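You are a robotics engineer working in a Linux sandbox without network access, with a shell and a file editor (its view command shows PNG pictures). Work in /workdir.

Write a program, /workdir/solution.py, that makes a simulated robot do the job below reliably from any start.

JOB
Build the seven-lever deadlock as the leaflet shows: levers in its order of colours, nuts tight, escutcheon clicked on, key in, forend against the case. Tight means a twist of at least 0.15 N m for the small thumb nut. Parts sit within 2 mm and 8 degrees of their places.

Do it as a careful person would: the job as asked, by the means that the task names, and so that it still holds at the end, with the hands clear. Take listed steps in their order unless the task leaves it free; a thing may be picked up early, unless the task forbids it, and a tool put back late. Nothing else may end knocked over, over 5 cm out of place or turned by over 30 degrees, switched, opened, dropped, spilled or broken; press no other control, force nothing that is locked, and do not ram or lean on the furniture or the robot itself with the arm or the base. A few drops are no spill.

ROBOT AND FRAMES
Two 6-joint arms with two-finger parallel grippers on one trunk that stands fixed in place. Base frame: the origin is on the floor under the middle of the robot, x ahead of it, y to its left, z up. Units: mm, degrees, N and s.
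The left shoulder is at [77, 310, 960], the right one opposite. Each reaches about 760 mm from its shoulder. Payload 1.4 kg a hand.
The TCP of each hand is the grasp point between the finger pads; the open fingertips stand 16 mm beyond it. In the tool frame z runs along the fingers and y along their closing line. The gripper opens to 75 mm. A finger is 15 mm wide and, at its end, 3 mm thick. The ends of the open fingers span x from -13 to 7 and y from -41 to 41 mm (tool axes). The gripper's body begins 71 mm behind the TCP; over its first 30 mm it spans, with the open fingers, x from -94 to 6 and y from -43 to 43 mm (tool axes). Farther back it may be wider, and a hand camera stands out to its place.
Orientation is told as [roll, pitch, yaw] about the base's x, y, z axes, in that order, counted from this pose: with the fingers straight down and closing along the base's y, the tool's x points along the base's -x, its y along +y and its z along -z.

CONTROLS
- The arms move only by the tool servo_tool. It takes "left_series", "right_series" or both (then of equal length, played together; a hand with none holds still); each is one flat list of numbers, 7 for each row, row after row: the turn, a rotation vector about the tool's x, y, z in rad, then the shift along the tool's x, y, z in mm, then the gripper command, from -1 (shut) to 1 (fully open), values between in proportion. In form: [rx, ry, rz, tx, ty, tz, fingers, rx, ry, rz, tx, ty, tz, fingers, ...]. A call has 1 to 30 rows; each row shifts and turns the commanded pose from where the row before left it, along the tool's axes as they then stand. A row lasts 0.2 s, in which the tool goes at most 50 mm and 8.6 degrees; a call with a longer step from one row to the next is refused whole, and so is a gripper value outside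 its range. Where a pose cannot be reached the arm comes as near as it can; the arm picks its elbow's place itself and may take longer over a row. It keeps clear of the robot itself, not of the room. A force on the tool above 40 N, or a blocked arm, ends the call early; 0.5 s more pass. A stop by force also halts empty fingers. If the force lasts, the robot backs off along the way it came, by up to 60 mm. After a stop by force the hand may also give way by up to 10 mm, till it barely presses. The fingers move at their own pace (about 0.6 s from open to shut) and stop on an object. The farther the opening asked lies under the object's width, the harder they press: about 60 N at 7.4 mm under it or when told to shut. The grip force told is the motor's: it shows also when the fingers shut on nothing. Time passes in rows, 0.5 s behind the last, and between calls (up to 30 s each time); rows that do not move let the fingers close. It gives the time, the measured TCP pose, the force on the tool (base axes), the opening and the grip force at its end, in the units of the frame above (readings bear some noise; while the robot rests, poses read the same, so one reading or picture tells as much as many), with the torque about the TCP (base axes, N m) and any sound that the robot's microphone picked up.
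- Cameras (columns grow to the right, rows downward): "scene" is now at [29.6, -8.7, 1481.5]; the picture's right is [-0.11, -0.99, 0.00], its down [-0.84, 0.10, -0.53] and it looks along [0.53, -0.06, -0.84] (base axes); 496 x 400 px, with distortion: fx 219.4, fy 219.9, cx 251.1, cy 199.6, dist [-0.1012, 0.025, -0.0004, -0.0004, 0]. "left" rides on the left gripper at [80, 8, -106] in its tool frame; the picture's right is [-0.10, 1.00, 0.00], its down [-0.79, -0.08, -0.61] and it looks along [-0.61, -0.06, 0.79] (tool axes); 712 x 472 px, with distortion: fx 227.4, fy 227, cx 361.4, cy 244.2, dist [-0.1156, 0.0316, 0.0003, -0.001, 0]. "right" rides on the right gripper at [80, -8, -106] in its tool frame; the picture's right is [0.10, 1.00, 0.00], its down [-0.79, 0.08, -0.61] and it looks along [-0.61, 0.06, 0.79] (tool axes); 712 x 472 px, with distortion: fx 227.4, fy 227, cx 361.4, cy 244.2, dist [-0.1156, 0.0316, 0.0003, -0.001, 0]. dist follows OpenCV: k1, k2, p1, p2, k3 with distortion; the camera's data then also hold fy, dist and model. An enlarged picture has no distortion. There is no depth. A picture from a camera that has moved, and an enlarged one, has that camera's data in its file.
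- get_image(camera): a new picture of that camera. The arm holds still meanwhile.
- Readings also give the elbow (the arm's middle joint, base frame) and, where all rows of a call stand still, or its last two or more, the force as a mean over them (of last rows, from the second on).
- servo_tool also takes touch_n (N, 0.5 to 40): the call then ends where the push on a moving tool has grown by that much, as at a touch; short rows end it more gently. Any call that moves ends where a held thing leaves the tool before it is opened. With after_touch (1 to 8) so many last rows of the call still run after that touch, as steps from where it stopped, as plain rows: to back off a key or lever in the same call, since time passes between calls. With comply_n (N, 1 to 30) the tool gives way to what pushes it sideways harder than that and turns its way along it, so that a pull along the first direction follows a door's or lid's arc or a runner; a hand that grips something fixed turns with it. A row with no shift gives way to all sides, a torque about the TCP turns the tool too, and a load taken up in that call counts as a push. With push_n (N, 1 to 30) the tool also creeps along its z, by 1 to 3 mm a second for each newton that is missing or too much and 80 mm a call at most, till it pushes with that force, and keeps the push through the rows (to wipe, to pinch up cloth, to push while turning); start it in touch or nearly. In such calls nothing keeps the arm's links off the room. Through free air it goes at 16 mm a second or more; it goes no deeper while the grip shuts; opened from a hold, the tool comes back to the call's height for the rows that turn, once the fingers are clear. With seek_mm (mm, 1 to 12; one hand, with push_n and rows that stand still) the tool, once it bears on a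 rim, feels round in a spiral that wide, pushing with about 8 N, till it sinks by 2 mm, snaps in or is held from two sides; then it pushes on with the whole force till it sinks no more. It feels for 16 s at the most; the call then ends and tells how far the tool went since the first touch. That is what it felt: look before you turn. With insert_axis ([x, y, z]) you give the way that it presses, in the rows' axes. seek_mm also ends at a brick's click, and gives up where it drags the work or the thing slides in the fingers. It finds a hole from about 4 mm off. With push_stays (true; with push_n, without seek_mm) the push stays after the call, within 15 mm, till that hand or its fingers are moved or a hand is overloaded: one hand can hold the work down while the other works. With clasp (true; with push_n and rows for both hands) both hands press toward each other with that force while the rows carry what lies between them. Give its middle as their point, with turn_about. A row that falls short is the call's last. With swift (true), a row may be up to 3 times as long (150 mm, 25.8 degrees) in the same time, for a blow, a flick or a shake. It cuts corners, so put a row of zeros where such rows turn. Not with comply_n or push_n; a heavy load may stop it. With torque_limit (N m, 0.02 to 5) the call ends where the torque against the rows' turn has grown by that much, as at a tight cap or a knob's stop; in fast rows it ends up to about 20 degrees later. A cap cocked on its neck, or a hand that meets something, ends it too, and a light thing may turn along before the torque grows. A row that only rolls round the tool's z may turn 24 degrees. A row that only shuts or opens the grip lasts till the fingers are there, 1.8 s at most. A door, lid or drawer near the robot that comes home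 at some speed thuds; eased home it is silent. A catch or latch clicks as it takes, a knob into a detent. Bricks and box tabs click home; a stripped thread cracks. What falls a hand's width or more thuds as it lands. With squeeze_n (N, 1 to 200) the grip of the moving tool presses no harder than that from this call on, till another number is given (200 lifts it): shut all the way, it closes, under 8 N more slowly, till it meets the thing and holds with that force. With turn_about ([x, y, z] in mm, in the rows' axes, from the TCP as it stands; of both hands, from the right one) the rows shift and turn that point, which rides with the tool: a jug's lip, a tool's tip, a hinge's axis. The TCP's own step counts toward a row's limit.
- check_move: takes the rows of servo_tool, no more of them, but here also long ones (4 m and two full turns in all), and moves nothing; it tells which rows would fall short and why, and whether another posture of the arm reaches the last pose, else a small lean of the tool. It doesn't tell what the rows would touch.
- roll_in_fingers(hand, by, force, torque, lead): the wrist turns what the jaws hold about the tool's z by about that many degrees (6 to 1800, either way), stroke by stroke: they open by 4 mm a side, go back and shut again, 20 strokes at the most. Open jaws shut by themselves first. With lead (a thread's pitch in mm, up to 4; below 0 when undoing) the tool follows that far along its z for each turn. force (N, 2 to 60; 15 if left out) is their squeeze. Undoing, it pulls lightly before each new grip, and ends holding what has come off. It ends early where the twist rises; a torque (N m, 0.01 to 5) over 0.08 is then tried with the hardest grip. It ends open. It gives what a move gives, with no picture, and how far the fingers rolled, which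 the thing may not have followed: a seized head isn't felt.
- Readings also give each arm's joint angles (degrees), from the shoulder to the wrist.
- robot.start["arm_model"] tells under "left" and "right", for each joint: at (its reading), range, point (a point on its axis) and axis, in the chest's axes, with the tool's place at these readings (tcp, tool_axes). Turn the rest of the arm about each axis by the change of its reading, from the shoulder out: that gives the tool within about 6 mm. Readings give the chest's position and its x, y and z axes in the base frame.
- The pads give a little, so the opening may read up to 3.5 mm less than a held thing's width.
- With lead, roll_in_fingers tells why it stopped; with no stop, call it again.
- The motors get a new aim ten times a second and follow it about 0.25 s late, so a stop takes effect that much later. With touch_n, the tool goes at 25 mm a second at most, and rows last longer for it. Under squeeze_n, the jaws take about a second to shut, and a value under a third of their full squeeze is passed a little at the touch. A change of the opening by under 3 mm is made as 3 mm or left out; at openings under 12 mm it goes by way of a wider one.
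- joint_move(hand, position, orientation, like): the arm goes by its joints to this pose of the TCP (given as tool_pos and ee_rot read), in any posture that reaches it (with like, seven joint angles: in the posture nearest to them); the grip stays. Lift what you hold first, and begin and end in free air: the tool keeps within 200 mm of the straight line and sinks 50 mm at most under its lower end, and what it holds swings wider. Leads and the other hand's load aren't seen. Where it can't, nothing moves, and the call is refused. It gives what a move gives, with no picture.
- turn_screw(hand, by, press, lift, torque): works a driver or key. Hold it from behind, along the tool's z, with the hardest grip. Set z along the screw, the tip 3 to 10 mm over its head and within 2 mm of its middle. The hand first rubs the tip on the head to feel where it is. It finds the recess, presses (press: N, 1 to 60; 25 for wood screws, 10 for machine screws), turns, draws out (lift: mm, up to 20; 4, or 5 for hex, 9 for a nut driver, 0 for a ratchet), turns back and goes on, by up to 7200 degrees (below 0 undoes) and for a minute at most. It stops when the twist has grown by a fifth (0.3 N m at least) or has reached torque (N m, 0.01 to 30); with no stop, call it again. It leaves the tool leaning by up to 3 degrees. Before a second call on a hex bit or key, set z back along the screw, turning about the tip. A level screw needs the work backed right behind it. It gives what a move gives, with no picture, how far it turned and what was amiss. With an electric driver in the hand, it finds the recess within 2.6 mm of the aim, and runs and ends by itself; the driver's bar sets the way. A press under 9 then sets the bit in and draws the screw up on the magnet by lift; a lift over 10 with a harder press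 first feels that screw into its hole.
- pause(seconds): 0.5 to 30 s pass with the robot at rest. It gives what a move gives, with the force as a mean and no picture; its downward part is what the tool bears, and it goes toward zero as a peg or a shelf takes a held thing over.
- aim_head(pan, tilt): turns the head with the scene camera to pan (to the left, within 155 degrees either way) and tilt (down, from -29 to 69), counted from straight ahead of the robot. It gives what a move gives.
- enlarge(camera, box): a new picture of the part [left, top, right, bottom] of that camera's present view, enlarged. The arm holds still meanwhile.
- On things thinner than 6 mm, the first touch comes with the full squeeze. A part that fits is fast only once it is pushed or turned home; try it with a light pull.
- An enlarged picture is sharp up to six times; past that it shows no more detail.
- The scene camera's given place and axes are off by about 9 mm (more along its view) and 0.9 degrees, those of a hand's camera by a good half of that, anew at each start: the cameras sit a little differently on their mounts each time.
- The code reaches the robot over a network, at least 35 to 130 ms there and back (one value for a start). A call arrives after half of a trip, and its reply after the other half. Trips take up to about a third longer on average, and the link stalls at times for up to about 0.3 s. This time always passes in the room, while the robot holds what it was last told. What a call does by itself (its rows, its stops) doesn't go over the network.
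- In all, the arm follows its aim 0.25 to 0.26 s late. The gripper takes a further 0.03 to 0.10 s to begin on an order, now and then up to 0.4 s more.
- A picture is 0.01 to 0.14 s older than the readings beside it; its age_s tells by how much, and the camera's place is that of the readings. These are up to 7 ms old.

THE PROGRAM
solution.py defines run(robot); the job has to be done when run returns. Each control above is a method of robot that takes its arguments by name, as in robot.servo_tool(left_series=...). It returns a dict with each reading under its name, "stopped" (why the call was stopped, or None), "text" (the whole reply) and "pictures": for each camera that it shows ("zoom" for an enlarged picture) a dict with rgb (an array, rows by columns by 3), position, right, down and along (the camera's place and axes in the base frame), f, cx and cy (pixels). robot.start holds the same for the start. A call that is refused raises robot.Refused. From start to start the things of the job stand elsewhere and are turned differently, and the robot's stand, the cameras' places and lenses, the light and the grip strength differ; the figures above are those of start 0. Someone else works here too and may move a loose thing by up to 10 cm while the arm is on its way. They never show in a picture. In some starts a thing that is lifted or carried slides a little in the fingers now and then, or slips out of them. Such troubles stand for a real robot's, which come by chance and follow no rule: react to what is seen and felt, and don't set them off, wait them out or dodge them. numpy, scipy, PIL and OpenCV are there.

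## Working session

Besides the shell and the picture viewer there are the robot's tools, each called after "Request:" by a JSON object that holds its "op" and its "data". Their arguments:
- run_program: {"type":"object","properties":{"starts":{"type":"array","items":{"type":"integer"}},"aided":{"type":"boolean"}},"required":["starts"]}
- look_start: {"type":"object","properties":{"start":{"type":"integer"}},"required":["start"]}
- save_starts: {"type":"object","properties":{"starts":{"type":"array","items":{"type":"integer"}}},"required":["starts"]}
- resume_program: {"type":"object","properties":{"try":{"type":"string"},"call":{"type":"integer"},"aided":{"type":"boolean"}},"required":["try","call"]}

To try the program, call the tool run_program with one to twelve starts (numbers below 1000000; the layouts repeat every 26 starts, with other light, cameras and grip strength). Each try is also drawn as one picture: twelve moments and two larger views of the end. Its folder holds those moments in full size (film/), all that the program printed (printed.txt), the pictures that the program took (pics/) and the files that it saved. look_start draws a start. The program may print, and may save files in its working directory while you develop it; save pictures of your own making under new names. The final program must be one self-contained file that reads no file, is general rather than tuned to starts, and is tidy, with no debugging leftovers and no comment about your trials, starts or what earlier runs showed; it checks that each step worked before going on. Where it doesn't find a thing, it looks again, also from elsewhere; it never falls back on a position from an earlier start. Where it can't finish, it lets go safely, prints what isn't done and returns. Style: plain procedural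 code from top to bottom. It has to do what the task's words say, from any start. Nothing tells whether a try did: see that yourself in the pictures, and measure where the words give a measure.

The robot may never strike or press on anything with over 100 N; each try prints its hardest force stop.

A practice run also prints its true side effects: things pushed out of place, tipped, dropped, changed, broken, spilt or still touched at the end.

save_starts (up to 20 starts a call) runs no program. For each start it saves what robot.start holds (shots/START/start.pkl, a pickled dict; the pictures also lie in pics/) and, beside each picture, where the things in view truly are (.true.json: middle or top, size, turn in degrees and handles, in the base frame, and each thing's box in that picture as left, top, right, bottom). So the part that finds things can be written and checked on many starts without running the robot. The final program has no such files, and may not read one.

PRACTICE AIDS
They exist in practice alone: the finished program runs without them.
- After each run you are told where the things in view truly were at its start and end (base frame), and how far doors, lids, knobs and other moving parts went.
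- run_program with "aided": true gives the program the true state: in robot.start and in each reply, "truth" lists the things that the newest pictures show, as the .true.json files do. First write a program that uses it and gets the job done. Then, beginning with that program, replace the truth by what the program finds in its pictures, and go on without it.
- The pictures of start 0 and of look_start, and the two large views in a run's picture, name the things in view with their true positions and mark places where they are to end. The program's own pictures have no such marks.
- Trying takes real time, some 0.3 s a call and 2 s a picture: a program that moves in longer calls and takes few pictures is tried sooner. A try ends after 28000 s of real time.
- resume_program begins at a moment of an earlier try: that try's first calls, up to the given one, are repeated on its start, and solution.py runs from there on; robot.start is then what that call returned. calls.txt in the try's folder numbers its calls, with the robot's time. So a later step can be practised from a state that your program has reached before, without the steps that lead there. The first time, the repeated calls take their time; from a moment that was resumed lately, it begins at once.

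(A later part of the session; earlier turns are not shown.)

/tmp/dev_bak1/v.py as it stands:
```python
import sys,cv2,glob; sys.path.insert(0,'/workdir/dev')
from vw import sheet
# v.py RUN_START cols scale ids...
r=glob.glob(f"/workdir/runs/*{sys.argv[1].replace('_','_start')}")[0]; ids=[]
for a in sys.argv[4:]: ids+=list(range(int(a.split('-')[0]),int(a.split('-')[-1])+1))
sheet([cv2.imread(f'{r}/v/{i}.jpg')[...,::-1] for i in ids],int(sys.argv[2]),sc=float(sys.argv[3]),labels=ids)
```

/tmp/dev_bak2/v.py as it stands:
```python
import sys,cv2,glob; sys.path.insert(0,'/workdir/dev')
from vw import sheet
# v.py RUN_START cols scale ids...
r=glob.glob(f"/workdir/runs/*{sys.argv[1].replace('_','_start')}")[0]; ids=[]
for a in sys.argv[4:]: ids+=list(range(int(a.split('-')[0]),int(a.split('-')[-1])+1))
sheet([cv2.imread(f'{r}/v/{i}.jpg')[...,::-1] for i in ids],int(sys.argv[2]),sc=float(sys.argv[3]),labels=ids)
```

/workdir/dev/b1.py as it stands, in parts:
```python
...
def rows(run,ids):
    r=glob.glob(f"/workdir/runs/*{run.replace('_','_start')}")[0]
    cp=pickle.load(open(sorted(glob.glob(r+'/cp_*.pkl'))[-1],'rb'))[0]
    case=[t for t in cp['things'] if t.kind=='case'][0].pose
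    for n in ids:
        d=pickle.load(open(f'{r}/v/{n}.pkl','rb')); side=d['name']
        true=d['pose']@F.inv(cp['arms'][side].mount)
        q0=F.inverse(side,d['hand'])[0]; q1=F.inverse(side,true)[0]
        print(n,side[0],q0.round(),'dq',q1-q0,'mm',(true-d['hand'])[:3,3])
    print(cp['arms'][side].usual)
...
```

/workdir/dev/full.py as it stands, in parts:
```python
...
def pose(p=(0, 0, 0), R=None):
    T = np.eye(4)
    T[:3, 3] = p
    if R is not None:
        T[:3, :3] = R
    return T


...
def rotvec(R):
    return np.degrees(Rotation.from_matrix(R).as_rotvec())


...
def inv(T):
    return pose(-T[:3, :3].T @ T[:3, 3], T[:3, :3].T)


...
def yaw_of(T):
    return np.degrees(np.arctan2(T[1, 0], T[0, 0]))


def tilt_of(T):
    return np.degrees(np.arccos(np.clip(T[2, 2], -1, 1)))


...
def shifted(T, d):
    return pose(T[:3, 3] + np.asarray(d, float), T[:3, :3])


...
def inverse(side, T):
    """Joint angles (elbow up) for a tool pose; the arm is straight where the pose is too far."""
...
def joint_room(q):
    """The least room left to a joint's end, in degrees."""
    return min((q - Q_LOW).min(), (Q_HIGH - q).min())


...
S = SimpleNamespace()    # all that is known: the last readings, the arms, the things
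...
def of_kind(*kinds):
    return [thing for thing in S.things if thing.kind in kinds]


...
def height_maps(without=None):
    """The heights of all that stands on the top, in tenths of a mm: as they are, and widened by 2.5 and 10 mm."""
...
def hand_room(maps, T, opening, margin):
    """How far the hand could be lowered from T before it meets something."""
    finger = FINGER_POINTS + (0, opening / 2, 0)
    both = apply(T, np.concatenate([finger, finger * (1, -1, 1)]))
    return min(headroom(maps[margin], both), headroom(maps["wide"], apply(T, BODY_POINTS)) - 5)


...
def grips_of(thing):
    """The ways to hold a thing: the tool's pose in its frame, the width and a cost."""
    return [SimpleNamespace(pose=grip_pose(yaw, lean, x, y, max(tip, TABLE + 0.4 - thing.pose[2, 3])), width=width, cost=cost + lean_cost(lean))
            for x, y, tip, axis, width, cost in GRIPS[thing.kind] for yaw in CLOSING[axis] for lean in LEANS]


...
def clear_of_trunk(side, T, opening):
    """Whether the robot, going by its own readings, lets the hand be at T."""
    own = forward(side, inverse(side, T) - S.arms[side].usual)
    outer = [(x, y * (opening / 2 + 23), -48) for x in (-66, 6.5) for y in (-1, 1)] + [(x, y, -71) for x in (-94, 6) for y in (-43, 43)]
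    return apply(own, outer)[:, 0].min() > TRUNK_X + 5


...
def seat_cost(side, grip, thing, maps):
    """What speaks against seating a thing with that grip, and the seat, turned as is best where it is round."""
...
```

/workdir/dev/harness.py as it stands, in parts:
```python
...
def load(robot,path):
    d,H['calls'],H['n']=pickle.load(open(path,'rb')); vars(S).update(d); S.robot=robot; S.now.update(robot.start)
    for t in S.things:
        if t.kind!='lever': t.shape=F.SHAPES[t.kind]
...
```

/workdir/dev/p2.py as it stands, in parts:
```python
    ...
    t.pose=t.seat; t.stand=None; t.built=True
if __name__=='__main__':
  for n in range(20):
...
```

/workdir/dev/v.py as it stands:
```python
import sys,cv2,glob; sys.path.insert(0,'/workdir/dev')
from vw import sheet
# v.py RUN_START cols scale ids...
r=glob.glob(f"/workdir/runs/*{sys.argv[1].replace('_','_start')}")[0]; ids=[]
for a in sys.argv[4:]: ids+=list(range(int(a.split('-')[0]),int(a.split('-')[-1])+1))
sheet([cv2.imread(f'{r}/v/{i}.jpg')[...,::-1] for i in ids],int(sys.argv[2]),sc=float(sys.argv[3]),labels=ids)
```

Request:
{"op": "run_program", "data": {"starts": [2,11,9,1,10,8], "aided": true}}

```text
start 2: the program ran to its end; ended at 1136 s after 494 calls; force stops 0; side effects: none; picture: runs/028_start2/film.png
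truly, at the start (base frame, mm): deadlock slide middle [236.0, 73.0, 751.0], turned 13.0 degrees; key guide middle [347.0, -235.0, 751.0], turned 137.0 degrees; deadlock lever middle [267.0, 305.0, 759.0], turned -153.0 degrees; deadlock lever middle [421.0, 308.0, 759.0], turned 174.0 degrees; deadlock lever middle [217.0, 410.0, 759.0], turned -153.0 degrees; deadlock lever middle [415.0, 192.0, 759.0], turned 179.0 degrees; deadlock lever middle [292.0, 253.0, 759.0], turned -158.0 degrees; deadlock lever middle [242.0, 357.0, 759.0], turned -154.0 degrees; deadlock lever middle [418.0, 250.0, 759.0], turned 179.0 degrees; deadlock cover middle [373.0, -76.0, 760.0], turned -117.0 degrees; deadlock key middle [521.0, -131.0, 781.0], turned -72.0 degrees; deadlock forend middle [527.0, -318.0, 763.0], turned -80.0 degrees; small thumb nut middle [197.0, -199.0, 745.0], turned 19.0 degrees; small thumb nut middle [438.0, -309.0, 745.0], turned 43.0 degrees; keyhole escutcheon middle [281.0, -250.0, 746.0], turned 85.0 degrees; short lever rest middle [418.0, 250.0, 749.0], turned -93.0 degrees
truly, at the end (base frame, mm): deadlock slide middle [395.0, 31.0, 776.0], turned -90.0 degrees; key guide middle [370.0, 49.0, 776.0], turned -89.0 degrees; deadlock lever middle [395.0, 54.0, 770.0], turned -89.0 degrees; deadlock lever middle [395.0, 54.0, 783.0], turned -90.0 degrees; deadlock lever middle [395.0, 54.0, 775.0], turned -90.0 degrees; deadlock lever middle [394.0, 54.0, 786.0], turned -92.0 degrees; deadlock lever middle [395.0, 54.0, 780.0], turned -90.0 degrees; deadlock lever middle [395.0, 54.0, 773.0], turned -90.0 degrees; deadlock lever middle [395.0, 54.0, 778.0], turned -90.0 degrees; deadlock cover middle [385.0, 45.0, 790.0], turned -90.0 degrees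; deadlock key middle [521.0, -131.0, 781.0], turned -72.0 degrees; deadlock forend middle [527.0, -318.0, 763.0], turned -80.0 degrees; small thumb nut middle [197.0, -199.0, 745.0], turned 19.0 degrees; small thumb nut middle [368.0, 84.0, 798.0], turned -11.0 degrees; keyhole escutcheon middle [281.0, -250.0, 746.0], turned 85.0 degrees; cover rest middle [373.0, -76.0, 749.0], turned -117.0 degrees
Traceback (most recent call last):
  File "/workdir/dev/harness.py", line 61, in run
    try: f(robot)
         ~^^^^^^^
  File "solution.py", line 7, in run
    F.install(t); save(t.kind)
    ~~~~~~~~~^^^
  File "/workdir/dev/full.py", line 1635, in install
    raise Stuck(f"no hand can take the {thing.kind} to its place")
full.Stuck: no hand can take the nut to its place

start 11: the program ran to its end; ended at 2017 s after 804 calls; force stops 1, the hardest at 527 N; side effects: lev key is still touched; picture: runs/028_start11/film.png
truly, at the start (base frame, mm): deadlock slide middle [267.0, -150.0, 751.0], turned -170.0 degrees; key guide middle [239.0, -441.0, 751.0], turned -116.0 degrees; deadlock lever middle [196.0, 157.0, 759.0], turned 176.0 degrees; deadlock lever middle [400.0, 192.0, 759.0], turned -157.0 degrees; deadlock lever middle [208.0, 272.0, 759.0], turned 175.0 degrees; deadlock lever middle [451.0, 87.0, 759.0], turned -152.0 degrees; deadlock lever middle [190.0, 99.0, 759.0], turned 171.0 degrees; deadlock lever middle [202.0, 214.0, 759.0], turned 175.0 degrees; deadlock lever middle [426.0, 139.0, 759.0], turned -152.0 degrees; deadlock cover middle [362.0, -249.0, 760.0], turned -102.0 degrees; deadlock key middle [470.0, -228.0, 781.0], turned -80.0 degrees; deadlock forend middle [459.0, -403.0, 763.0], turned -104.0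 degrees; small thumb nut middle [286.0, -374.0, 745.0], turned 47.0 degrees; small thumb nut middle [235.0, -362.0, 745.0], turned -161.0 degrees; keyhole escutcheon middle [484.0, -296.0, 746.0], turned 171.0 degrees; cover rest middle [362.0, -249.0, 749.0], turned -102.0 degrees
truly, at the end (base frame, mm): deadlock slide middle [395.0, -68.0, 776.0], turned -90.0 degrees; key guide middle [169.0, -308.0, 749.0], turned -143.0 degrees; deadlock lever middle [395.0, -46.0, 770.0], turned -90.0 degrees; deadlock lever middle [395.0, -46.0, 773.0], turned -90.0 degrees; deadlock lever middle [396.0, -46.0, 775.0], turned -88.0 degrees; deadlock lever middle [395.0, -46.0, 784.0], turned -91.0 degrees; deadlock lever middle [314.0, -62.0, 741.0], turned -95.0 degrees; deadlock lever middle [395.0, -46.0, 781.0], turned -90.0 degrees; deadlock lever middle [376.0, -45.0, 775.0], turned -100.0 degrees; deadlock cover middle [385.0, -55.0, 790.0], turned -90.0 degrees; deadlock key middle [374.0, -52.0, 835.0], turned -90.0 degrees; deadlock forend middle [459.0, -403.0, 763.0], turned -104.0 degrees; small thumb nut middle [369.0, -91.0, 798.0], turned -41.0 degrees; small thumb nut middle [368.0, -16.0, 798.0], turned 108.0 degrees; keyhole escutcheon middle [370.0, -52.0, 796.0], turned -90.0 degrees; key stand middle [467.0, -229.0, 754.0], turned -80.0 degrees
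Traceback (most recent call last):
  File "/workdir/dev/harness.py", line 61, in run
    try: f(robot)
         ~^^^^^^^
  File "solution.py", line 7, in run
    F.install(t); save(t.kind)
    ~~~~~~~~~^^^
  File "/workdir/dev/full.py", line 1645, in install
    put_in(side, thing, plan.grip.width)
    ~~~~~~^^^^^^^^^^^^^^^^^^^^^^^^^^^^^^
  File "/workdir/dev/full.py", line 1627, in put_in
    raise Stuck(f"the {thing.kind} does not go in")
full.Stuck: the key does not go in

start 9: the program ran to its end; ended at 1559 s after 669 calls; force stops 0; side effects: none; picture: runs/028_start9/film.png
truly, at the start (base frame, mm): deadlock slide middle [319.0, -170.0, 751.0], turned -66.0 degrees; key guide middle [523.0, -289.0, 751.0], turned -171.0 degrees; deadlock lever middle [366.0, 157.0, 759.0], turned -153.0 degrees; deadlock lever middle [519.0, 290.0, 759.0], turned 174.0 degrees; deadlock lever middle [318.0, 263.0, 759.0], turned -154.0 degrees; deadlock lever middle [514.0, 174.0, 759.0], turned 179.0 degrees; deadlock lever middle [390.0, 104.0, 759.0], turned -158.0 degrees; deadlock lever middle [342.0, 210.0, 759.0], turned -154.0 degrees; deadlock lever middle [517.0, 232.0, 759.0], turned 179.0 degrees; deadlock cover middle [437.0, -159.0, 760.0], turned -103.0 degrees; deadlock key middle [567.0, -145.0, 781.0], turned -116.0 degrees; deadlock forend middle [528.0, -374.0, 763.0], turned -70.0 degrees; small thumb nut middle [300.0, -310.0, 745.0], turned -30.0 degrees; small thumb nut middle [413.0, -416.0, 745.0], turned 143.0 degrees; keyhole escutcheon middle [601.0, -262.0, 746.0], turned 58.0 degrees; latch plate middle [385.0, -661.0, 760.0], turned 3.0 degrees
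truly, at the end (base frame, mm): deadlock slide middle [495.0, -18.0, 776.0], turned -90.0 degrees; key guide middle [470.0, -1.0, 776.0], turned -90.0 degrees; deadlock lever middle [496.0, 4.0, 770.0], turned -88.0 degrees; deadlock lever middle [495.0, 4.0, 783.0], turned -90.0 degrees; deadlock lever middle [496.0, 4.0, 775.0], turned -88.0 degrees; deadlock lever middle [495.0, 4.0, 786.0], turned -89.0 degrees; deadlock lever middle [495.0, 4.0, 780.0], turned -90.0 degrees; deadlock lever middle [496.0, 4.0, 773.0], turned -88.0 degrees; deadlock lever middle [495.0, 4.0, 778.0], turned -89.0 degrees; deadlock cover middle [485.0, -5.0, 790.0], turned -91.0 degrees; deadlock key middle [473.0, -1.0, 800.0], turned -90.0 degrees; deadlock forend middle [485.0, -57.0, 774.0], turned -90.0 degrees; small thumb nut middle [469.0, -41.0, 798.0], turned -125.0 degrees; small thumb nut middle [468.0, 34.0, 798.0], turned 131.0 degrees; keyhole escutcheon middle [470.0, -1.0, 794.0], turned -90.0 degrees; latch plate middle [385.0, -661.0, 760.0], turned 3.0 degrees

start 1: the program ran to its end; ended at 1781 s after 738 calls; force stops 0; side effects: none; picture: runs/028_start1/film.png
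truly, at the start (base frame, mm): deadlock slide middle [279.0, -35.0, 751.0], turned -115.0 degrees; key guide middle [322.0, -162.0, 751.0], turned -164.0 degrees; deadlock lever middle [257.0, 197.0, 759.0], turned 171.0 degrees; deadlock lever middle [400.0, 341.0, 759.0], turned 164.0 degrees; deadlock lever middle [280.0, 311.0, 759.0], turned 170.0 degrees; deadlock lever middle [373.0, 229.0, 759.0], turned 169.0 degrees; deadlock lever middle [246.0, 140.0, 759.0], turned 166.0 degrees; deadlock lever middle [269.0, 254.0, 759.0], turned 170.0 degrees; deadlock lever middle [386.0, 285.0, 759.0], turned 169.0 degrees; deadlock cover middle [379.0, -76.0, 760.0], turned -109.0 degrees; deadlock key middle [554.0, -136.0, 781.0], turned -64.0 degrees; deadlock forend middle [498.0, -259.0, 763.0], turned -82.0 degrees; small thumb nut middle [329.0, -246.0, 745.0], turned 129.0 degrees; small thumb nut middle [483.0, -407.0, 745.0], turned -75.0 degrees; keyhole escutcheon middle [378.0, -249.0, 746.0], turned -114.0 degrees; long lever rest middle [263.0, 225.0, 749.0], turned -101.0 degrees
truly, at the end (base frame, mm): deadlock slide middle [395.0, 31.0, 776.0], turned -90.0 degrees; key guide middle [370.0, 49.0, 776.0], turned -90.0 degrees; deadlock lever middle [394.0, 54.0, 770.0], turned -91.0 degrees; deadlock lever middle [395.0, 54.0, 783.0], turned -90.0 degrees; deadlock lever middle [395.0, 54.0, 775.0], turned -90.0 degrees; deadlock lever middle [395.0, 54.0, 778.0], turned -90.0 degrees; deadlock lever middle [395.0, 54.0, 780.0], turned -90.0 degrees; deadlock lever middle [395.0, 54.0, 773.0], turned -91.0 degrees; deadlock lever middle [395.0, 54.0, 786.0], turned -90.0 degrees; deadlock cover middle [385.0, 45.0, 790.0], turned -90.0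 degrees; deadlock key middle [373.0, 49.0, 800.0], turned -90.0 degrees; deadlock forend middle [385.0, -7.0, 774.0], turned -90.0 degrees; small thumb nut middle [369.0, 9.0, 798.0], turned 55.0 degrees; small thumb nut middle [368.0, 84.0, 798.0], turned -135.0 degrees; keyhole escutcheon middle [370.0, 49.0, 794.0], turned -90.0 degrees; latch plate middle [285.0, -611.0, 760.0], turned 3.0 degrees

start 10: the program ran to its end; ended at 120 s after 72 calls; force stops 0; side effects: none; picture: runs/028_start10/film.png
truly, at the start (base frame, mm): deadlock slide middle [630.0, -89.0, 751.0], turned -11.0 degrees; key guide middle [343.0, -339.0, 751.0], turned -175.0 degrees; deadlock lever middle [372.0, 134.0, 759.0], turned 170.0 degrees; deadlock lever middle [569.0, 229.0, 759.0], turned -152.0 degrees; deadlock lever middle [396.0, 247.0, 759.0], turned 169.0 degrees; deadlock lever middle [629.0, 130.0, 759.0], turned -147.0 degrees; deadlock lever middle [361.0, 77.0, 759.0], turned 165.0 degrees; deadlock lever middle [384.0, 190.0, 759.0], turned 169.0 degrees; deadlock lever middle [599.0, 179.0, 759.0], turned -147.0 degrees; deadlock cover middle [413.0, -200.0, 760.0], turned -89.0 degrees; deadlock key middle [638.0, -208.0, 781.0], turned -95.0 degrees; deadlock forend middle [637.0, -283.0, 763.0], turned -90.0 degrees; small thumb nut middle [542.0, -186.0, 745.0], turned -176.0 degrees; small thumb nut middle [439.0, -474.0, 745.0], turned 37.0 degrees; keyhole escutcheon middle [528.0, -267.0, 746.0], turned -78.0 degrees; long lever rest middle [378.0, 162.0, 749.0], turned -102.0 degrees
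truly, at the end (base frame, mm): deadlock slide middle [630.0, -89.0, 751.0], turned -11.0 degrees; key guide middle [520.0, -1.0, 776.0], turned -90.0 degrees; deadlock lever middle [372.0, 134.0, 759.0], turned 170.0 degrees; deadlock lever middle [569.0, 229.0, 759.0], turned -152.0 degrees; deadlock lever middle [396.0, 247.0, 759.0], turned 169.0 degrees; deadlock lever middle [629.0, 130.0, 759.0], turned -147.0 degrees; deadlock lever middle [361.0, 77.0, 759.0], turned 165.0 degrees; deadlock lever middle [384.0, 190.0, 759.0], turned 169.0 degrees; deadlock lever middle [599.0, 179.0, 759.0], turned -147.0 degrees; deadlock cover middle [413.0, -200.0, 760.0], turned -89.0 degrees; deadlock key middle [638.0, -208.0, 781.0], turned -95.0 degrees; deadlock forend middle [637.0, -283.0, 763.0], turned -90.0 degrees; small thumb nut middle [542.0, -186.0, 745.0], turned -176.0 degrees; small thumb nut middle [439.0, -474.0, 745.0], turned 37.0 degrees; keyhole escutcheon middle [528.0, -267.0, 746.0], turned -78.0 degrees; short lever rest middle [599.0, 179.0, 749.0], turned -59.0 degrees
Traceback (most recent call last):
  File "/workdir/dev/harness.py", line 61, in run
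    try: f(robot)
         ~^^^^^^^
  File "solution.py", line 7, in run
    F.install(t); save(t.kind)
    ~~~~~~~~~^^^
  File "/workdir/dev/full.py", line 1635, in install
    raise Stuck(f"no hand can take the {thing.kind} to its place")
full.Stuck: no hand can take the slide to its place

start 8: the program ran to its end; ended at 1953 s after 786 calls; force stops 2, the hardest at 52 N; side effects: none; picture: runs/028_start8/film.png
truly, at the start (base frame, mm): deadlock slide middle [337.0, -119.0, 751.0], turned -170.0 degrees; key guide middle [579.0, -257.0, 751.0], turned -39.0 degrees; deadlock lever middle [304.0, 192.0, 759.0], turned 169.0 degrees; deadlock lever middle [452.0, 331.0, 759.0], turned -175.0 degrees; deadlock lever middle [330.0, 305.0, 759.0], turned 168.0 degrees; deadlock lever middle [469.0, 216.0, 759.0], turned -170.0 degrees; deadlock lever middle [291.0, 136.0, 759.0], turned 164.0 degrees; deadlock lever middle [317.0, 249.0, 759.0], turned 168.0 degrees; deadlock lever middle [461.0, 273.0, 759.0], turned -170.0 degrees; deadlock cover middle [463.0, -60.0, 760.0], turned -80.0 degrees; deadlock key middle [588.0, -83.0, 781.0], turned -71.0 degrees; deadlock forend middle [671.0, -296.0, 763.0], turned -112.0 degrees; small thumb nut middle [501.0, -304.0, 745.0], turned 143.0 degrees; small thumb nut middle [531.0, -398.0, 745.0], turned 9.0 degrees; keyhole escutcheon middle [391.0, -290.0, 746.0], turned -118.0 degrees; long lever rest middle [310.0, 221.0, 749.0], turned -103.0 degrees
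truly, at the end (base frame, mm): deadlock slide middle [495.0, 32.0, 776.0], turned -91.0 degrees; key guide middle [470.0, 49.0, 776.0], turned -90.0 degrees; deadlock lever middle [496.0, 54.0, 770.0], turned -88.0 degrees; deadlock lever middle [495.0, 54.0, 783.0], turned -91.0 degrees; deadlock lever middle [495.0, 54.0, 775.0], turned -90.0 degrees; deadlock lever middle [495.0, 54.0, 778.0], turned -90.0 degrees; deadlock lever middle [495.0, 54.0, 780.0], turned -90.0 degrees; deadlock lever middle [495.0, 54.0, 773.0], turned -90.0 degrees; deadlock lever middle [496.0, 54.0, 786.0], turned -89.0 degrees; deadlock cover middle [485.0, 45.0, 790.0], turned -91.0 degrees; deadlock key middle [473.0, 49.0, 800.0], turned -90.0 degrees; deadlock forend middle [485.0, -7.0, 774.0], turned -90.0 degrees; small thumb nut middle [469.0, 9.0, 798.0], turned 176.0 degrees; small thumb nut middle [468.0, 84.0, 798.0], turned 39.0 degrees; keyhole escutcheon middle [470.0, 49.0, 794.0], turned -91.0 degrees; latch plate middle [385.0, -611.0, 760.0], turned 3.0 degrees
```

```bash
cd /workdir; python3 dev/sm.py 28 11 2 10 | cut -c1-420
```

```text
== 028_start10 <33 sight left case True> <35 sight left case True> <37 sight left case True> <39 sight left lever True> <41 sight left lever True> <44 sight right case True> <46 sight right case True> <48 sight right case True> <50 sight right key True> <52 sight right lever True>
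 52 v17 gui r L.87/.67 p2 =.90 .90 [.1 -.1 -.3|.1 .1 -.1]
   File "/workdir/dev/full.py", line 1635, in install
   raise Stuck(f"no hand can take the {thing.kind} to its place")
   full.Stuck: no hand can take the slide to its place
== 028_start11 <33 sight left case True> <35 sight left case True> <38 sight left case True> <40 sight left lever True> <42 sight left lever True> <45 sight right case True> <47 sight right case True> <50 sight right case True> <52 sight right key True> <54 sight right lever True>
 65 v22 gui r L.71/.93
 68 v23 gui r L.90 p2 =.87 .87 [.1 -.1 -.1|-.5 .3 -.0]
 89 v29 sli r L.70 p2 s2 =.79 .79 [.2 -.5 .4|-.2 -.3 .1]
112 v35 lev l STAGE L.81
131 v37 lev r STAGE L.75
144 v38 lev r STAGE L.01 L.04 <166 found again lever 0.84 [324.6 71.3 740.0|-0.0 -0.0 -118.7] [-81.8 -6.7 0.0|0.0 0.0 1.8]>
166 v42 lev l L.81 p2 s2 =.74 .74 [.3 .5 .3|.5 -.0 .5]
188 v48 lev l L.71 p3 s1 =.77 .77 [.2 .4 .4|.6 -.6 1.2]
212 v55 lev l STAGE L.72
230 v57 lev r STAGE L.72
247 v59 lev r L.79 p3 s2 =.79 .79 [.2 -.0 -.2|.4 .4 -.1]
272 v66 lev l L.74 p2 s1 =.83 .83 [.0 -.6 .1|.8 .3 -.8]
294 v72 lev l STAGE L.60
311 v74 lev l L.64 p2 <329 ! servo_tool stopped in row 1 (left hand): the force on the tool passed its limit at 527 N (> =.38 .38 [-.5 1.3 -.4|-.2 -1.2 .9]
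332 v80 lev l STAGE L.74
352 v82 lev l L.74 p2 =.62 .62 [.1 .5 -.4|-.4 .4 .4]
374 v88 lev l L.72 p2 =.60 .60 [-.3 -.3 -.7|.7 2.1 -2.1]
393 v94 cov r L.73/.66 p4 s1 =.62 .62 [.1 -.1 -1.6|.6 1.3 -.2]
419 v102 nut r L.61 p2 =.63 .45 [-.6 -.8 6.3|-.1 -.4 .1] h17 n2
548 v127 nut r L.64 p2 s1 =.72 .50 [-.7 -.4 6.7|.0 -.3 .0] h17 n2
674 v152 esc r L.53/.67
676 v153 esc r L.70 p22 =.68 .68 [.7 .4 1.7|.4 .1 .2] <738 push right [378.0 -41.4 823.7|2.5 -180.0 -0.0]> <745 ! servo_tool None heard: snap> =.69 .69 [.4 .2 .8|.4 .1 .1]
750 v182 key r L.80/.73 p7 s14 <793 ! servo_tool None heard: pop> p2 s5
   File "/workdir/dev/full.py", line 1645, in install
   File "/workdir/dev/full.py", line 1627, in put_in
   raise Stuck(f"the {thing.kind} does not go in")
   full.Stuck: the key does not go in
== 028_start2 <33 sight left case True> <35 sight left case True> <38 sight left case True> <41 sight left lever True> <43 sight left lever True> <46 sight right case True> <48 sight right case True> <51 sight right case True> <53 sight right key True> <55 sight right slide True>
 55 v17 gui r L.59/.84
 57 v18 gui r L.86 p2 =.93 .93 [-.1 -.2 -.2|-.4 -.1 .7]
 76 v24 sli r L.78 p4 s8 =.75 .75 [.3 .4 -.1|.5 .2 -.3]
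114 v33 lev l L.79 p2 s2 =.76 .76 [.3 .4 .3|.3 -.1 .9]
137 v39 lev l STAGE L.72
149 v41 lev l L.72 p2 s2 =.78 .78 [.2 .2 .1|.3 .0 .2]
172 v47 lev l STAGE L.67
186 v49 lev r STAGE L.73 <191 ! servo_tool None right hand out of reach, approached as far as the arm can: row 3 (row 3: t> <192 ! servo_tool None right hand out of reach, approached as far as the arm can: row 1 (row 1: t> <193 ! servo_tool None right hand out of reach, approached as far as the arm can: row 1 (row 1: t>
196 v50 lev r STAGE L.73 <204 ! servo_tool None right hand out of reach, approached as far as the arm can: row 3 (row 3: t> <205 ! servo_tool None right hand out of reach, approached as far as the arm can: row 1 (row 1: t>
208 v51 lev r STAGE L.74 <213 ! servo_tool None right hand out of reach, approached as far as the arm can: row 3 (row 3: t> <214 ! servo_tool None right hand out of reach, approached as far as the arm can: row 4 (row 4: t> <215 ! servo_tool None right hand out of reach, approached as far as the arm can: row 1 (row 1: t>
218 v52 lev l STAGE L.74
237 v54 lev l L.78 p2 s2 =.78 .78 [.3 .1 .1|.0 .0 .4]
259 v60 lev l L.71 p2 s1 =.83 .83 [.1 -.2 .3|-.1 .4 -.2]
280 v66 lev l L.63 p2 s1 =.73 .73 [.2 .1 .1|-.7 .2 .6]
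299 v72 lev l L.70 p2 s1 =.86 .86 [.1 -.3 -.1|-.3 .3 -.1]
320 v78 lev l L.71 p2 =.80 .80 [.2 -.9 .1|.3 .7 -1.3]
338 v84 cov l L.61/.55 p2 s1 =.64 .64 [-.2 .4 .4|.0 .0 .2]
357 v90 nut r L.59 p2 s1 =.80 .57 [-1.0 -.3 6.6|-.1 -.1 .0] h13 <464 ! servo_tool stopped in row 22 (right hand): the held thing left the tool; the commanded pos> h2 n2
   File "/workdir/dev/full.py", line 1635, in install
   raise Stuck(f"no hand can take the {thing.kind} to its place")
   full.Stuck: no hand can take the nut to its place
```

```bash
cd /workdir; awk '$1>=308 && $1<=334' runs/028_start11/log.txt | cut -c1-520; awk '$1>=322 && $1<=332' runs/028_start11/glide.txt | cut -c1-260; sed -n 325,333p runs/028_start11/calls.txt | cut -c1-300
```

```text
311 662s v74 plan lever left [-9.3 0.0 17.0|0.0 170.0 0.0] 2.40 5.73 42 None
314 673s v75 locate lever (0.64) [-0.3 4.9 1.3|-0.1 -0.4 0.1]
318 682s v75 at grip [-1.0 1.6 0.6|0.1 0.0 -0.0]
319 683s v75 gripped 22.90 24
321 685s v76 in hand lever 0.67 [1.3 0.1 0.2|-0.2 -1.0 0.5]
323 689s v77 lock 0.61 [0.7 0.2 -0.0|-0.1 -0.4 0.0]
323 689s v77 in hand lever 0.77 [-0.0 -0.1 -0.0|0.1 0.0 -0.0]
325 693s v78 lock 0.61 [0.1 -0.2 0.2|-0.0 -0.2 -0.0]
325 693s v78 in hand lever 0.75 [0.1 -0.0 -0.1|-0.0 -0.0 -0.0]
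325 693s v78 peck 0 1.13 [0.9 -0.8 13.5|0.1 0.4 0.1]
327 698s v79 lock 0.60 [0.8 -0.7 -0.4|0.0 -0.1 -0.1]
327 698s v79 in hand lever 0.74 [0.0 -0.0 0.0|-0.0 -0.1 0.1]
327 698s v79 peck 1 -6.29 [-0.5 0.1 6.1|-0.1 0.0 0.2]
327 698s v79 before release 8.16 (6.13 0.55)
329 700s v79 ! servo_tool stopped in row 1 (left hand): the force on the tool passed its limit at 527 N (the readings are from after the heard: thud, thud, thud, thud
332 704s v80 lock 0.51 [0.0 -0.0 -0.1|-0.2 0.2 -0.1]
332 704s v80 seated lever 0.38 0.38 [-0.5 1.3 -0.4|-0.2 -1.2 0.9]
332 704s v80 CHECKPOINT lever real 721
332 704s v80 plan lever left [-15.4 0.0 16.6|176.1 -0.0 37.4] 4.12 inf 42 [285.0 0.0 740.0|-0.0 -0.0 -120.0]
322 l 18 F q [ 45.00  53.00  63.00  57.00  84.00 -43.00] sag [ 4.30  7.30 -0.80  0.40 -0.00  1.20] err [ 0.14  0.22 -0.52  0.13  0.00  0.47] lag [-1.09  0.07  1.16 -0.44  0.54  0.27] mm [-0.00 -2.00  0.50] f [ 0.00 -0.00  0.00]
324 l 14 C q [ 45.00  54.00  64.00  55.00  84.00 -43.00] sag [ 4.30  7.30 -0.80  0.40 -0.00  1.20] err [ 0.24  0.19 -0.21  0.14  0.29  0.26] lag [-1.25  0.01  1.06 -0.49 -0.10 -0.26] mm [-1.00 -0.90 -0.50] f [ 0.00  0.00  1.00]
326 l 14 C q [ 45.00  54.00  66.00  54.00  84.00 -43.00] sag [ 4.30  7.30 -0.80  0.40 -0.00  1.20] err [ 0.19  0.05  0.19 -0.23  0.03  0.29] lag [-1.20  0.16  0.65 -0.12  0.16 -0.29] mm [-1.40 -1.00 -1.20] f [ 0.00 -0.00  2.00]
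328 l 2 C q [ 45.00  54.00  65.00  54.00  84.00 -43.00] sag [ 4.30  7.30 -0.80  0.40 -0.00  1.20] err [-0.06  0.18  0.06 -0.23 -0.01 -0.06] lag [-0.95  0.03  0.79 -0.12  0.19  0.06] mm [ 0.50  0.20 -1.70] f [-1.00 -0.00 -0.00]
330 l 10 F q [ 44.00  52.00  63.00  58.00  84.00 -43.00] sag [ 1.60  5.30 -0.70  0.50  0.30  0.80] err [-0.73 -0.41  0.83 -1.11  0.45  0.06] lag [-0.00  0.58  0.07  0.74  0.09 -0.06] mm [ 6.00  4.40 -0.30] f [-2.00  3.00 -0.00]
325 693.5 s enlarge
326 697.5 s servo_tool
327 697.6 s enlarge
328 699.1 s servo_tool
329 699.9 s servo_tool
330 702.5 s servo_tool
331 703.6 s servo_tool
332 703.8 s enlarge
333 706.6 s servo_tool
```

```bash
cd /workdir; python3 dev/v.py 28_11 3 0.62 75 76 77 78 79 80
```

```text
(no output)
```

View /workdir/pics/m.png

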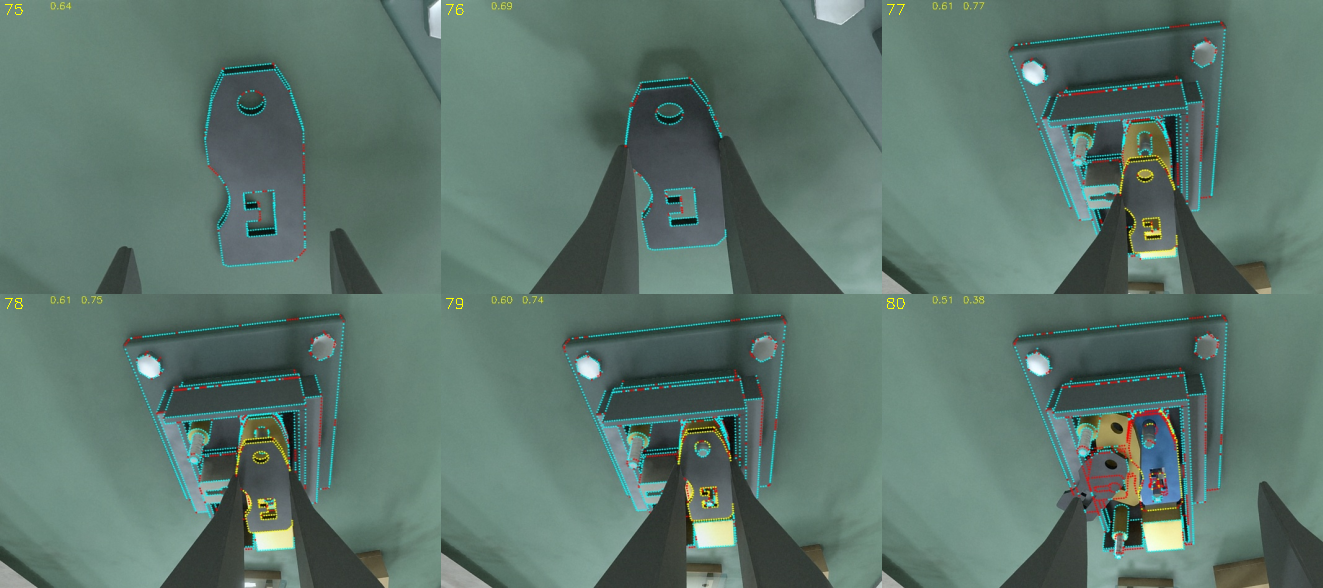

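```bash
cd /workdir/dev; cat > q1.py <<'EOF'
import pickle,sys,numpy as np,full as F,glob
from full import S,SimpleNamespace as NS
np.set_printoptions(precision=1,suppress=True,linewidth=200)
F.note=lambda *a:None
def ld(run,call=None):
    d=glob.glob(f'/workdir/runs/*{run.replace("_","_start")}')[0]
    cs=sorted(int(p.split('_')[-1][:-4]) for p in glob.glob(d+'/cp_*.pkl')); c=max(x for x in cs if call is None or x<=call)
    vars(S).update(pickle.load(open(f'{d}/cp_{c}.pkl','rb'))[0]); return d
def vw(d,n): return pickle.load(open(f'{d}/v/{n}.pkl','rb'))
if __name__=='__main__':
    d=ld('28_11',300); v=vw(d,79); T=v['pose']@F.inv(S.arms['left'].mount)
    t=[t for t in S.order if not t.built][0]; maps=F.height_maps(t)
    print(F.inv(F.of_kind('case')[0].pose)@T)
    print([(s,round(F.hand_room(maps,F.shifted(T,(0,0,-0.5)),23.5+s,'tight'),2)) for s in (0,3,4.5,6.5,9.5,13.5)])
    for run in ('28_10','28_2'):
        ld(run); t=[t for t in S.order if not t.built][0]; print(run,t.kind,t.pose[:3,3],F.yaw_of(t.pose),{s:a.usual for s,a in S.arms.items()})
        maps=(F.height_maps(),F.height_maps(t)); rows=[]
        for side in F.SIGN:
            for g in F.grips_of(t):
                T=t.pose@g.pose; q=np.array([F.inverse(side,P) for P in (T,F.shifted(T,(0,0,F.HOVER)))])
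                jr=min(F.joint_room(q),F.joint_room(q-S.arms[side].usual))
                op=g.width+9; room=min(F.hand_room(maps[0],T,op,'near'),F.hand_room(maps[1],T,g.width,'tight'))
                rows.append((min(jr-4,room,0 if F.clear_of_trunk(side,T,op) else -5),side,F.rotvec(g.pose[:3,:3]),g.pose[:3,3],F.tilt_of(T@F.pose(R=F.FINGERS_DOWN)),jr,room,F.clear_of_trunk(side,T,op),F.seat_cost(side,g,t,maps[1])[0],q[0]))
        for r in sorted(rows,key=lambda r:-r[0])[:7]: print('  ',*[f'{a:.1f}' if isinstance(a,float) else a for a in r])
EOF
python3 q1.py; grep -E "^(19[0-3]|20[3-5]) " ../runs/028_start2/log.txt | cut -c1-420; grep -E "^(19[0-3]) " ../runs/028_start2/glide.txt | cut -c1-250;  grep -E "^(46[2-6]) " ../runs/028_start2/log.txt | cut -c1-420
```

```text
[[ -1.    0.    0.2 -18.8]
 [  0.    1.    0.   10.2]
 [ -0.2   0.   -1.   61.8]
 [  0.    0.    0.    1. ]]
[(0, np.float64(5.73)), (3, np.float64(-1.51)), (4.5, np.float64(-2.85)), (6.5, np.float64(-2.85)), (9.5, np.float64(-2.84)), (13.5, np.float64(-2.54))]
28_10 slide [633.2 -92.4 740. ] -10.690742145212083 {'left': array([-0.8,  0.4, -0.3, -0. , -1.5,  1.8]), 'right': array([ 0.1, -0.9,  1.6, -1.8,  1.2, -0.5])}
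   -1.6 right [  0. 142.   0.] [-11.3   0.   26.8] 38.0 25.8 -1.6 True inf [ 24.2  66.9  54.5  25.9 110.6  28.8]
   -3.1 right [  0. 149.   0.] [-10.3   0.   27.3] 31.0 0.9 6.3 True inf [ 22.9  76.   33.4  44.  106.6  29.7]
   -15.2 left [ 127.3 -127.3   -0. ] [-5.5  0.4 27. ] 0.0 -11.2 7.5 True inf [ 31.1  85.9  13.8  80.4  90.  110.4]
   -15.2 left [-122.   122.    10.7] [-5.5 -1.3 27.6] 10.0 -11.2 7.5 True inf [ 33.6  85.5  13.8  84.7  99.2 113.2]
   -15.2 left [-118.1  118.1   17.7] [-5.5 -2.5 27.8] 17.0 -11.2 7.5 True inf [ 35.3  85.6  13.8  87.9 105.4 115.6]
   -15.2 left [-114.   114.    24.2] [-5.5 -3.7 27.7] 24.0 -11.2 -7.5 True inf [ 36.9  85.9  13.8  91.5 111.4 118.3]
   -15.2 left [-109.8  109.8   30.4] [-5.5 -4.8 27.3] 31.0 -11.2 -6.6 True 1.0 [ 38.5  86.5  13.8  95.4 117.1 121.6]
28_2 nut [ 186.7 -203.6  740. ] -1.162186562244381 {'left': array([ 0.4,  0.5, -0.6,  0.6, -1.2, -1.7]), 'right': array([-0.4, -0.2,  1. ,  1.1,  1. , -3.3])}
   -6.6 right [  -0. -142.   -0.] [ 6.5  0.  18.4] 38.0 31.0 -6.6 True 0.0 [ 19.1  45.9 119.4  50.9  77.7  16.2]
   -6.7 right [  24.7 -140.2    8.5] [ 6.1  2.2 18.4] 38.0 27.6 -6.7 True 0.0 [ 28.5  47.7 115.4  54.6  84.    7.7]
   -6.7 right [ -24.7 -140.2   -8.5] [ 6.1 -2.2 18.4] 38.0 36.6 -6.7 True 0.0 [  9.7  43.  126.   44.8  71.6  25.2]
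   -9.4 right [  -0. -149.   -0.] [ 5.5  0.  18.9] 31.0 36.8 -9.4 True 0.0 [ 20.2  39.2 125.8  44.2  79.2  18.5]
   -12.7 left [152.   26.8 -74.2] [ 7.2  2.6 17.2] 52.0 -8.7 -6.6 True 0.0 [  63.6   84.5   23.4   81.7   38.6 -102.2]
   -14.6 left [  49.  -134.7   16.9] [ 5.   4.2 18.4] 38.0 15.1 -14.6 True 0.0 [ 60.   64.3  72.8  36.   52.5 101.2]
   -14.6 right [  49.  -134.7   16.9] [ 5.   4.2 18.4] 38.0 26.6 -14.6 True 0.0 [ 38.   48.2 114.2  55.6  90.5  -0.6]
190 403s v50 locate lever (0.73) [0.7 -3.5 0.2|0.1 0.2 0.5]
191 405s v50 ! servo_tool None right hand out of reach, approached as far as the arm can: row 3 (row 3: the arm would meet the robot's body; short by 5.0 mm and 0.0 degrees)
192 405s v50 ! servo_tool None right hand out of reach, approached as far as the arm can: row 1 (row 1: the arm would meet the robot's body; short by 5.0 mm and 0.0 degrees)
193 406s v50 ! servo_tool None right hand out of reach, approached as far as the arm can: row 1 (row 1: the arm would meet the robot's body; short by 27.0 mm and 1.0 degrees)
193 406s v50 at grip [2.4 -0.2 -0.3|0.3 -0.1 0.5]
204 429s v51 ! servo_tool None right hand out of reach, approached as far as the arm can: row 3 (row 3: the arm would meet the robot's body; short by 4.0 mm and 0.0 degrees)
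205 430s v51 ! servo_tool None right hand out of reach, approached as far as the arm can: row 1 (row 1: the arm would meet the robot's body; short by 17.0 mm and 1.0 degrees)
205 430s v51 at grip [0.6 -0.1 0.2|0.1 -0.2 -0.0]
191 r 4 F q [ 59.00  40.00  97.00  44.00  73.00 -91.00] sag [-0.30  0.10  1.10  0.30 -0.10 -0.10] err [-0.38 -1.14 -0.31  1.25 -0.09  0.21] lag [ 0.00  0.00  0.00  0.00  0.00  0.00] mm [ 2.20 -1.00  8.80] f [ 0.00  1.00 -0.00]
192 r 9 F q [ 59.00  40.00  97.00  44.00  73.00 -91.00] sag [-0.30  0.10  1.10  0.30 -0.10 -0.10] err [-0.38 -2.93 -0.92  3.65 -0.09  0.21] lag [ 0.00  0.00  0.00  0.00  0.00  0.00] mm [ 2.20 -1.00 22.90] f [-0.00  0.00  0.00]
193 r 4 C q [ 59.00  40.00  97.00  44.00  73.00 -91.00] sag [-0.30  0.10  1.10  0.30 -0.10 -0.10] err [-0.38 -3.58 -1.10  4.48 -0.09  0.21] lag [ 0.00  0.00  0.00  0.00  0.00  0.00] mm [ 2.20 -1.00 27.90] f [-0.00  0.00 -0.00]
464 1054s v109 ! servo_tool stopped in row 22 (right hand): the held thing left the tool; the commanded pose is now the measured one 
```

```bash
cd /workdir; python3 dev/sm.py 28 9 1 8 | sed 's/<[0-9]* sight[^>]*True>//g' | cut -c1-330
```

```text
== 028_start1          
 54 v17 gui r L.89/.65 p2 =.89 .89 [-.2 .2 -.2|-.1 .0 .1]
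 73 v23 sli r L.84 p2 s5 =.88 .88 [.3 .5 .6|.3 .1 .0]
 97 v29 lev l L.87 p2 s1 =.79 .79 [-.3 -.3 -.1|.8 .5 -.6]
119 v35 lev l L.74 p2 s2 =.71 .71 [.3 .0 .5|.9 .2 .5]
141 v41 lev l L.73 p2 s1 =.75 .75 [.3 .1 .2|.5 .3 -.1]
162 v47 lev l L.76 p2 s1 =.78 .78 [.2 -.4 .2|.4 .5 -.6]
183 v53 lev l L.64 p2 s1 =.65 .65 [.2 -.1 -.0|-.1 .3 -.4]
204 v59 lev l L.68 p2 s1 =.68 .68 [.4 -.1 .0|.9 .6 .0]
227 v65 lev l L.76 p2 s1 =.82 .82 [-.2 -.2 .2|.2 .3 -.3]
248 v71 cov l L.65/.60 p3 s1 =.59 .59 [-.1 .7 -.1|.0 .1 .1]
269 v78 nut r L.60 p3 s1 =.59 .38 [-1.1 -.3 6.2|.0 -.1 -.0] h13 <362 ! servo_tool stopped in row 20 (right hand): the held thing left the tool; the commanded pos> h1 <370 ! servo_tool stopped in row 23 (right hand): the held thing left the tool; the commanded pos> h2 n2
400 v103 nut r L.64 p2 s1 =.64 .50 [-1.0 -.4 6.2|.1 -.3 -.0] h13 <492 ! servo_tool stopped in row 20 (right hand): the held thing left the tool; the commanded pos> h3 n2
526 v127 esc r L.70/.55 p60 =.67 .67 [-.2 .4 1.2|1.1 .1 .4] <669 push right [357.7 46.8 823.2|2.0 180.0 0.0]> <677 ! servo_tool None heard: snap> =.67 .67 [-.2 .4 .5|.8 -.1 .5]
682 v196 key r L.79/.70
684 v197 key r L.78 p2 s4 =.58 .58 [-.1 -.5 .0|-.3 .1 .7]
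707 v203 for r L.78/.78 p2 s1 <726 push right [370.7 -36.6 797.9|-98.7 -125.7 -21.0]> =.93 .93 [.7 .0 -.1|-.1 -.9 -.0]
== 028_start8          
 53 v17 gui r L.94/.75 p5 =.90 .90 [-.3 -.1 -.3|.1 -.0 -.0]
 81 v26 sli l L.65 p2 s4 =.78 .78 [.1 .5 .0|.4 .3 .2]
108 v32 lev l L.79 p2 s1 =.70 .70 [.2 1.0 .3|.1 -.8 2.0]
129 v38 lev l L.68 p2 s2 =.69 .69 [.3 -.0 .0|.4 -.1 .3]
151 v44 lev l L.69 p2 s2 =.69 .69 [.3 -.1 .0|.1 .1 .1]
173 v50 lev l L.68 p3 s1 =.80 .80 [.3 -.1 .4|.5 .1 -.0]
198 v57 lev l L.59 p2 s1 =.65 .65 [-.1 .2 .1|-.1 -.1 .7]
218 v63 lev l L.68 p2 s1 =.86 .86 [-.2 -.3 .1|.1 .2 -.1]
238 v69 lev l L.67 p2 s1 =.75 .75 [.1 .2 .2|.1 -.2 1.0]
257 v75 cov l L.52/.49 p10 <287 ! servo_tool stopped in row 5 (left hand): the arm was blocked; the commanded pose is now th> p1 <289 ! servo_tool stopped in row 5 (left hand): the force on the tool passed its limit at 44 N (t> p1 <291 ! servo_tool stopped in row 7 (left hand): the force on the tool passed its limit at 52 N (t> 
315 v93 cov l L.43/.31 p2 s2 =.53 .53 [-.4 -.2 .1|.1 1.0 -.0]
340 v99 nut r L.67
343 v100 nut r L.67 p2 =.78 .15 [-.2 -.2 4.7|-.1 .6 -.0] h13 <443 ! servo_tool stopped in row 15 (left hand): the held thing left the tool; the commanded pose> h2 n2
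471 v123 nut r L.69 p3 =.90 .34 [-.3 .7 5.6|-.6 .1 -.0] h13 <570 ! servo_tool stopped in row 15 (left hand): the held thing left the tool; the commanded pose> h3 n2
608 v148 esc r L.75/.58 p44 =.74 .74 [.1 .3 .9|.4 .4 -.1] <717 push right [467.2 47.6 823.4|0.7 156.0 -0.1]> <725 ! servo_tool None heard: snap> =.70 .70 [-.2 .1 -.0|.5 .1 -.3]
730 v200 key r L.77/.69 p3 s3 =.51 .51 [-.3 -.2 -.1|-.1 .1 -.7]
754 v207 for r L.79/.78 p2 s2 <774 push right [482.4 -32.9 799.1|-104.2 -134.5 -11.0]> =.83 .83 [.6 -.4 -.1|-.3 .1 -.4]
== 028_start9          
 53 v17 gui r L.95/.72 p2 =.90 .90 [.3 -.0 -.2|.0 .2 .3]
 72 v23 sli r L.81 p2 s5 =.79 .79 [.3 .2 .3|.6 -.1 -.2]
 95 v29 lev l L.78
 98 v30 lev l L.77 p2 s2 =.73 .73 [.1 .8 .5|.1 -.8 .9]
120 v36 lev l L.67
122 v37 lev l L.78 p3 s2 =.81 .81 [.2 .5 .6|.4 -.8 1.2]
144 v44 lev l L.30 L.67 p4 s2 =.69 .69 [.2 .7 .5|.2 -.9 .9]
172 v53 lev l L.71 p2 s1 =.84 .84 [.3 .2 .4|.3 -.3 .6]
195 v59 lev l L.34 L.65
198 v61 lev l L.73 p2 s1 =.71 .71 [.2 .1 -.1|.1 .1 -.3]
220 v67 lev l L.71 p4 s1 =.81 .81 [.1 -.0 .2|.5 -.1 .3]
248 v75 lev l L.74 p3 =.83 .83 [-.2 .0 .2|.2 -.5 1.0]
270 v82 cov r L.68/.60 p2 s2 =.58 .58 [.1 -.1 -.1|.1 -.1 .3]
293 v88 nut r L.70 p2 =.68 .17 [-.9 -.0 5.6|-.6 .6 -.0] h18 n2
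426 v114 nut r L.64 p2 =.84 .69 [-.8 -.2 6.6|-.0 -.2 .0] h13 <523 ! servo_tool stopped in row 21 (right hand): the held thing left the tool; the commanded pos> h2 n2
552 v137 esc r L.62/.74
557 v138 esc r STAGE L.74
573 v140 esc r L.72 p4 s1 =.69 .69 [-.5 .4 .9|.5 .2 .2] <600 push right [483.1 -11.6 823.5|1.5 163.0 -0.2]> <605 ! servo_tool None heard: snap> =.69 .69 [-.4 -.1 -.1|1.0 -.4 .5]
610 v150 key r L.81/.73 p2 s4 =.55 .55 [-.2 .2 -.2|.4 -.0 -.3]
635 v156 for r L.84/.84 p2 s2 <655 push right [496.0 -92.2 799.1|-104.8 -134.1 -11.0]> =.85 .85 [.3 .0 .0|-.0 .1 .0]
```

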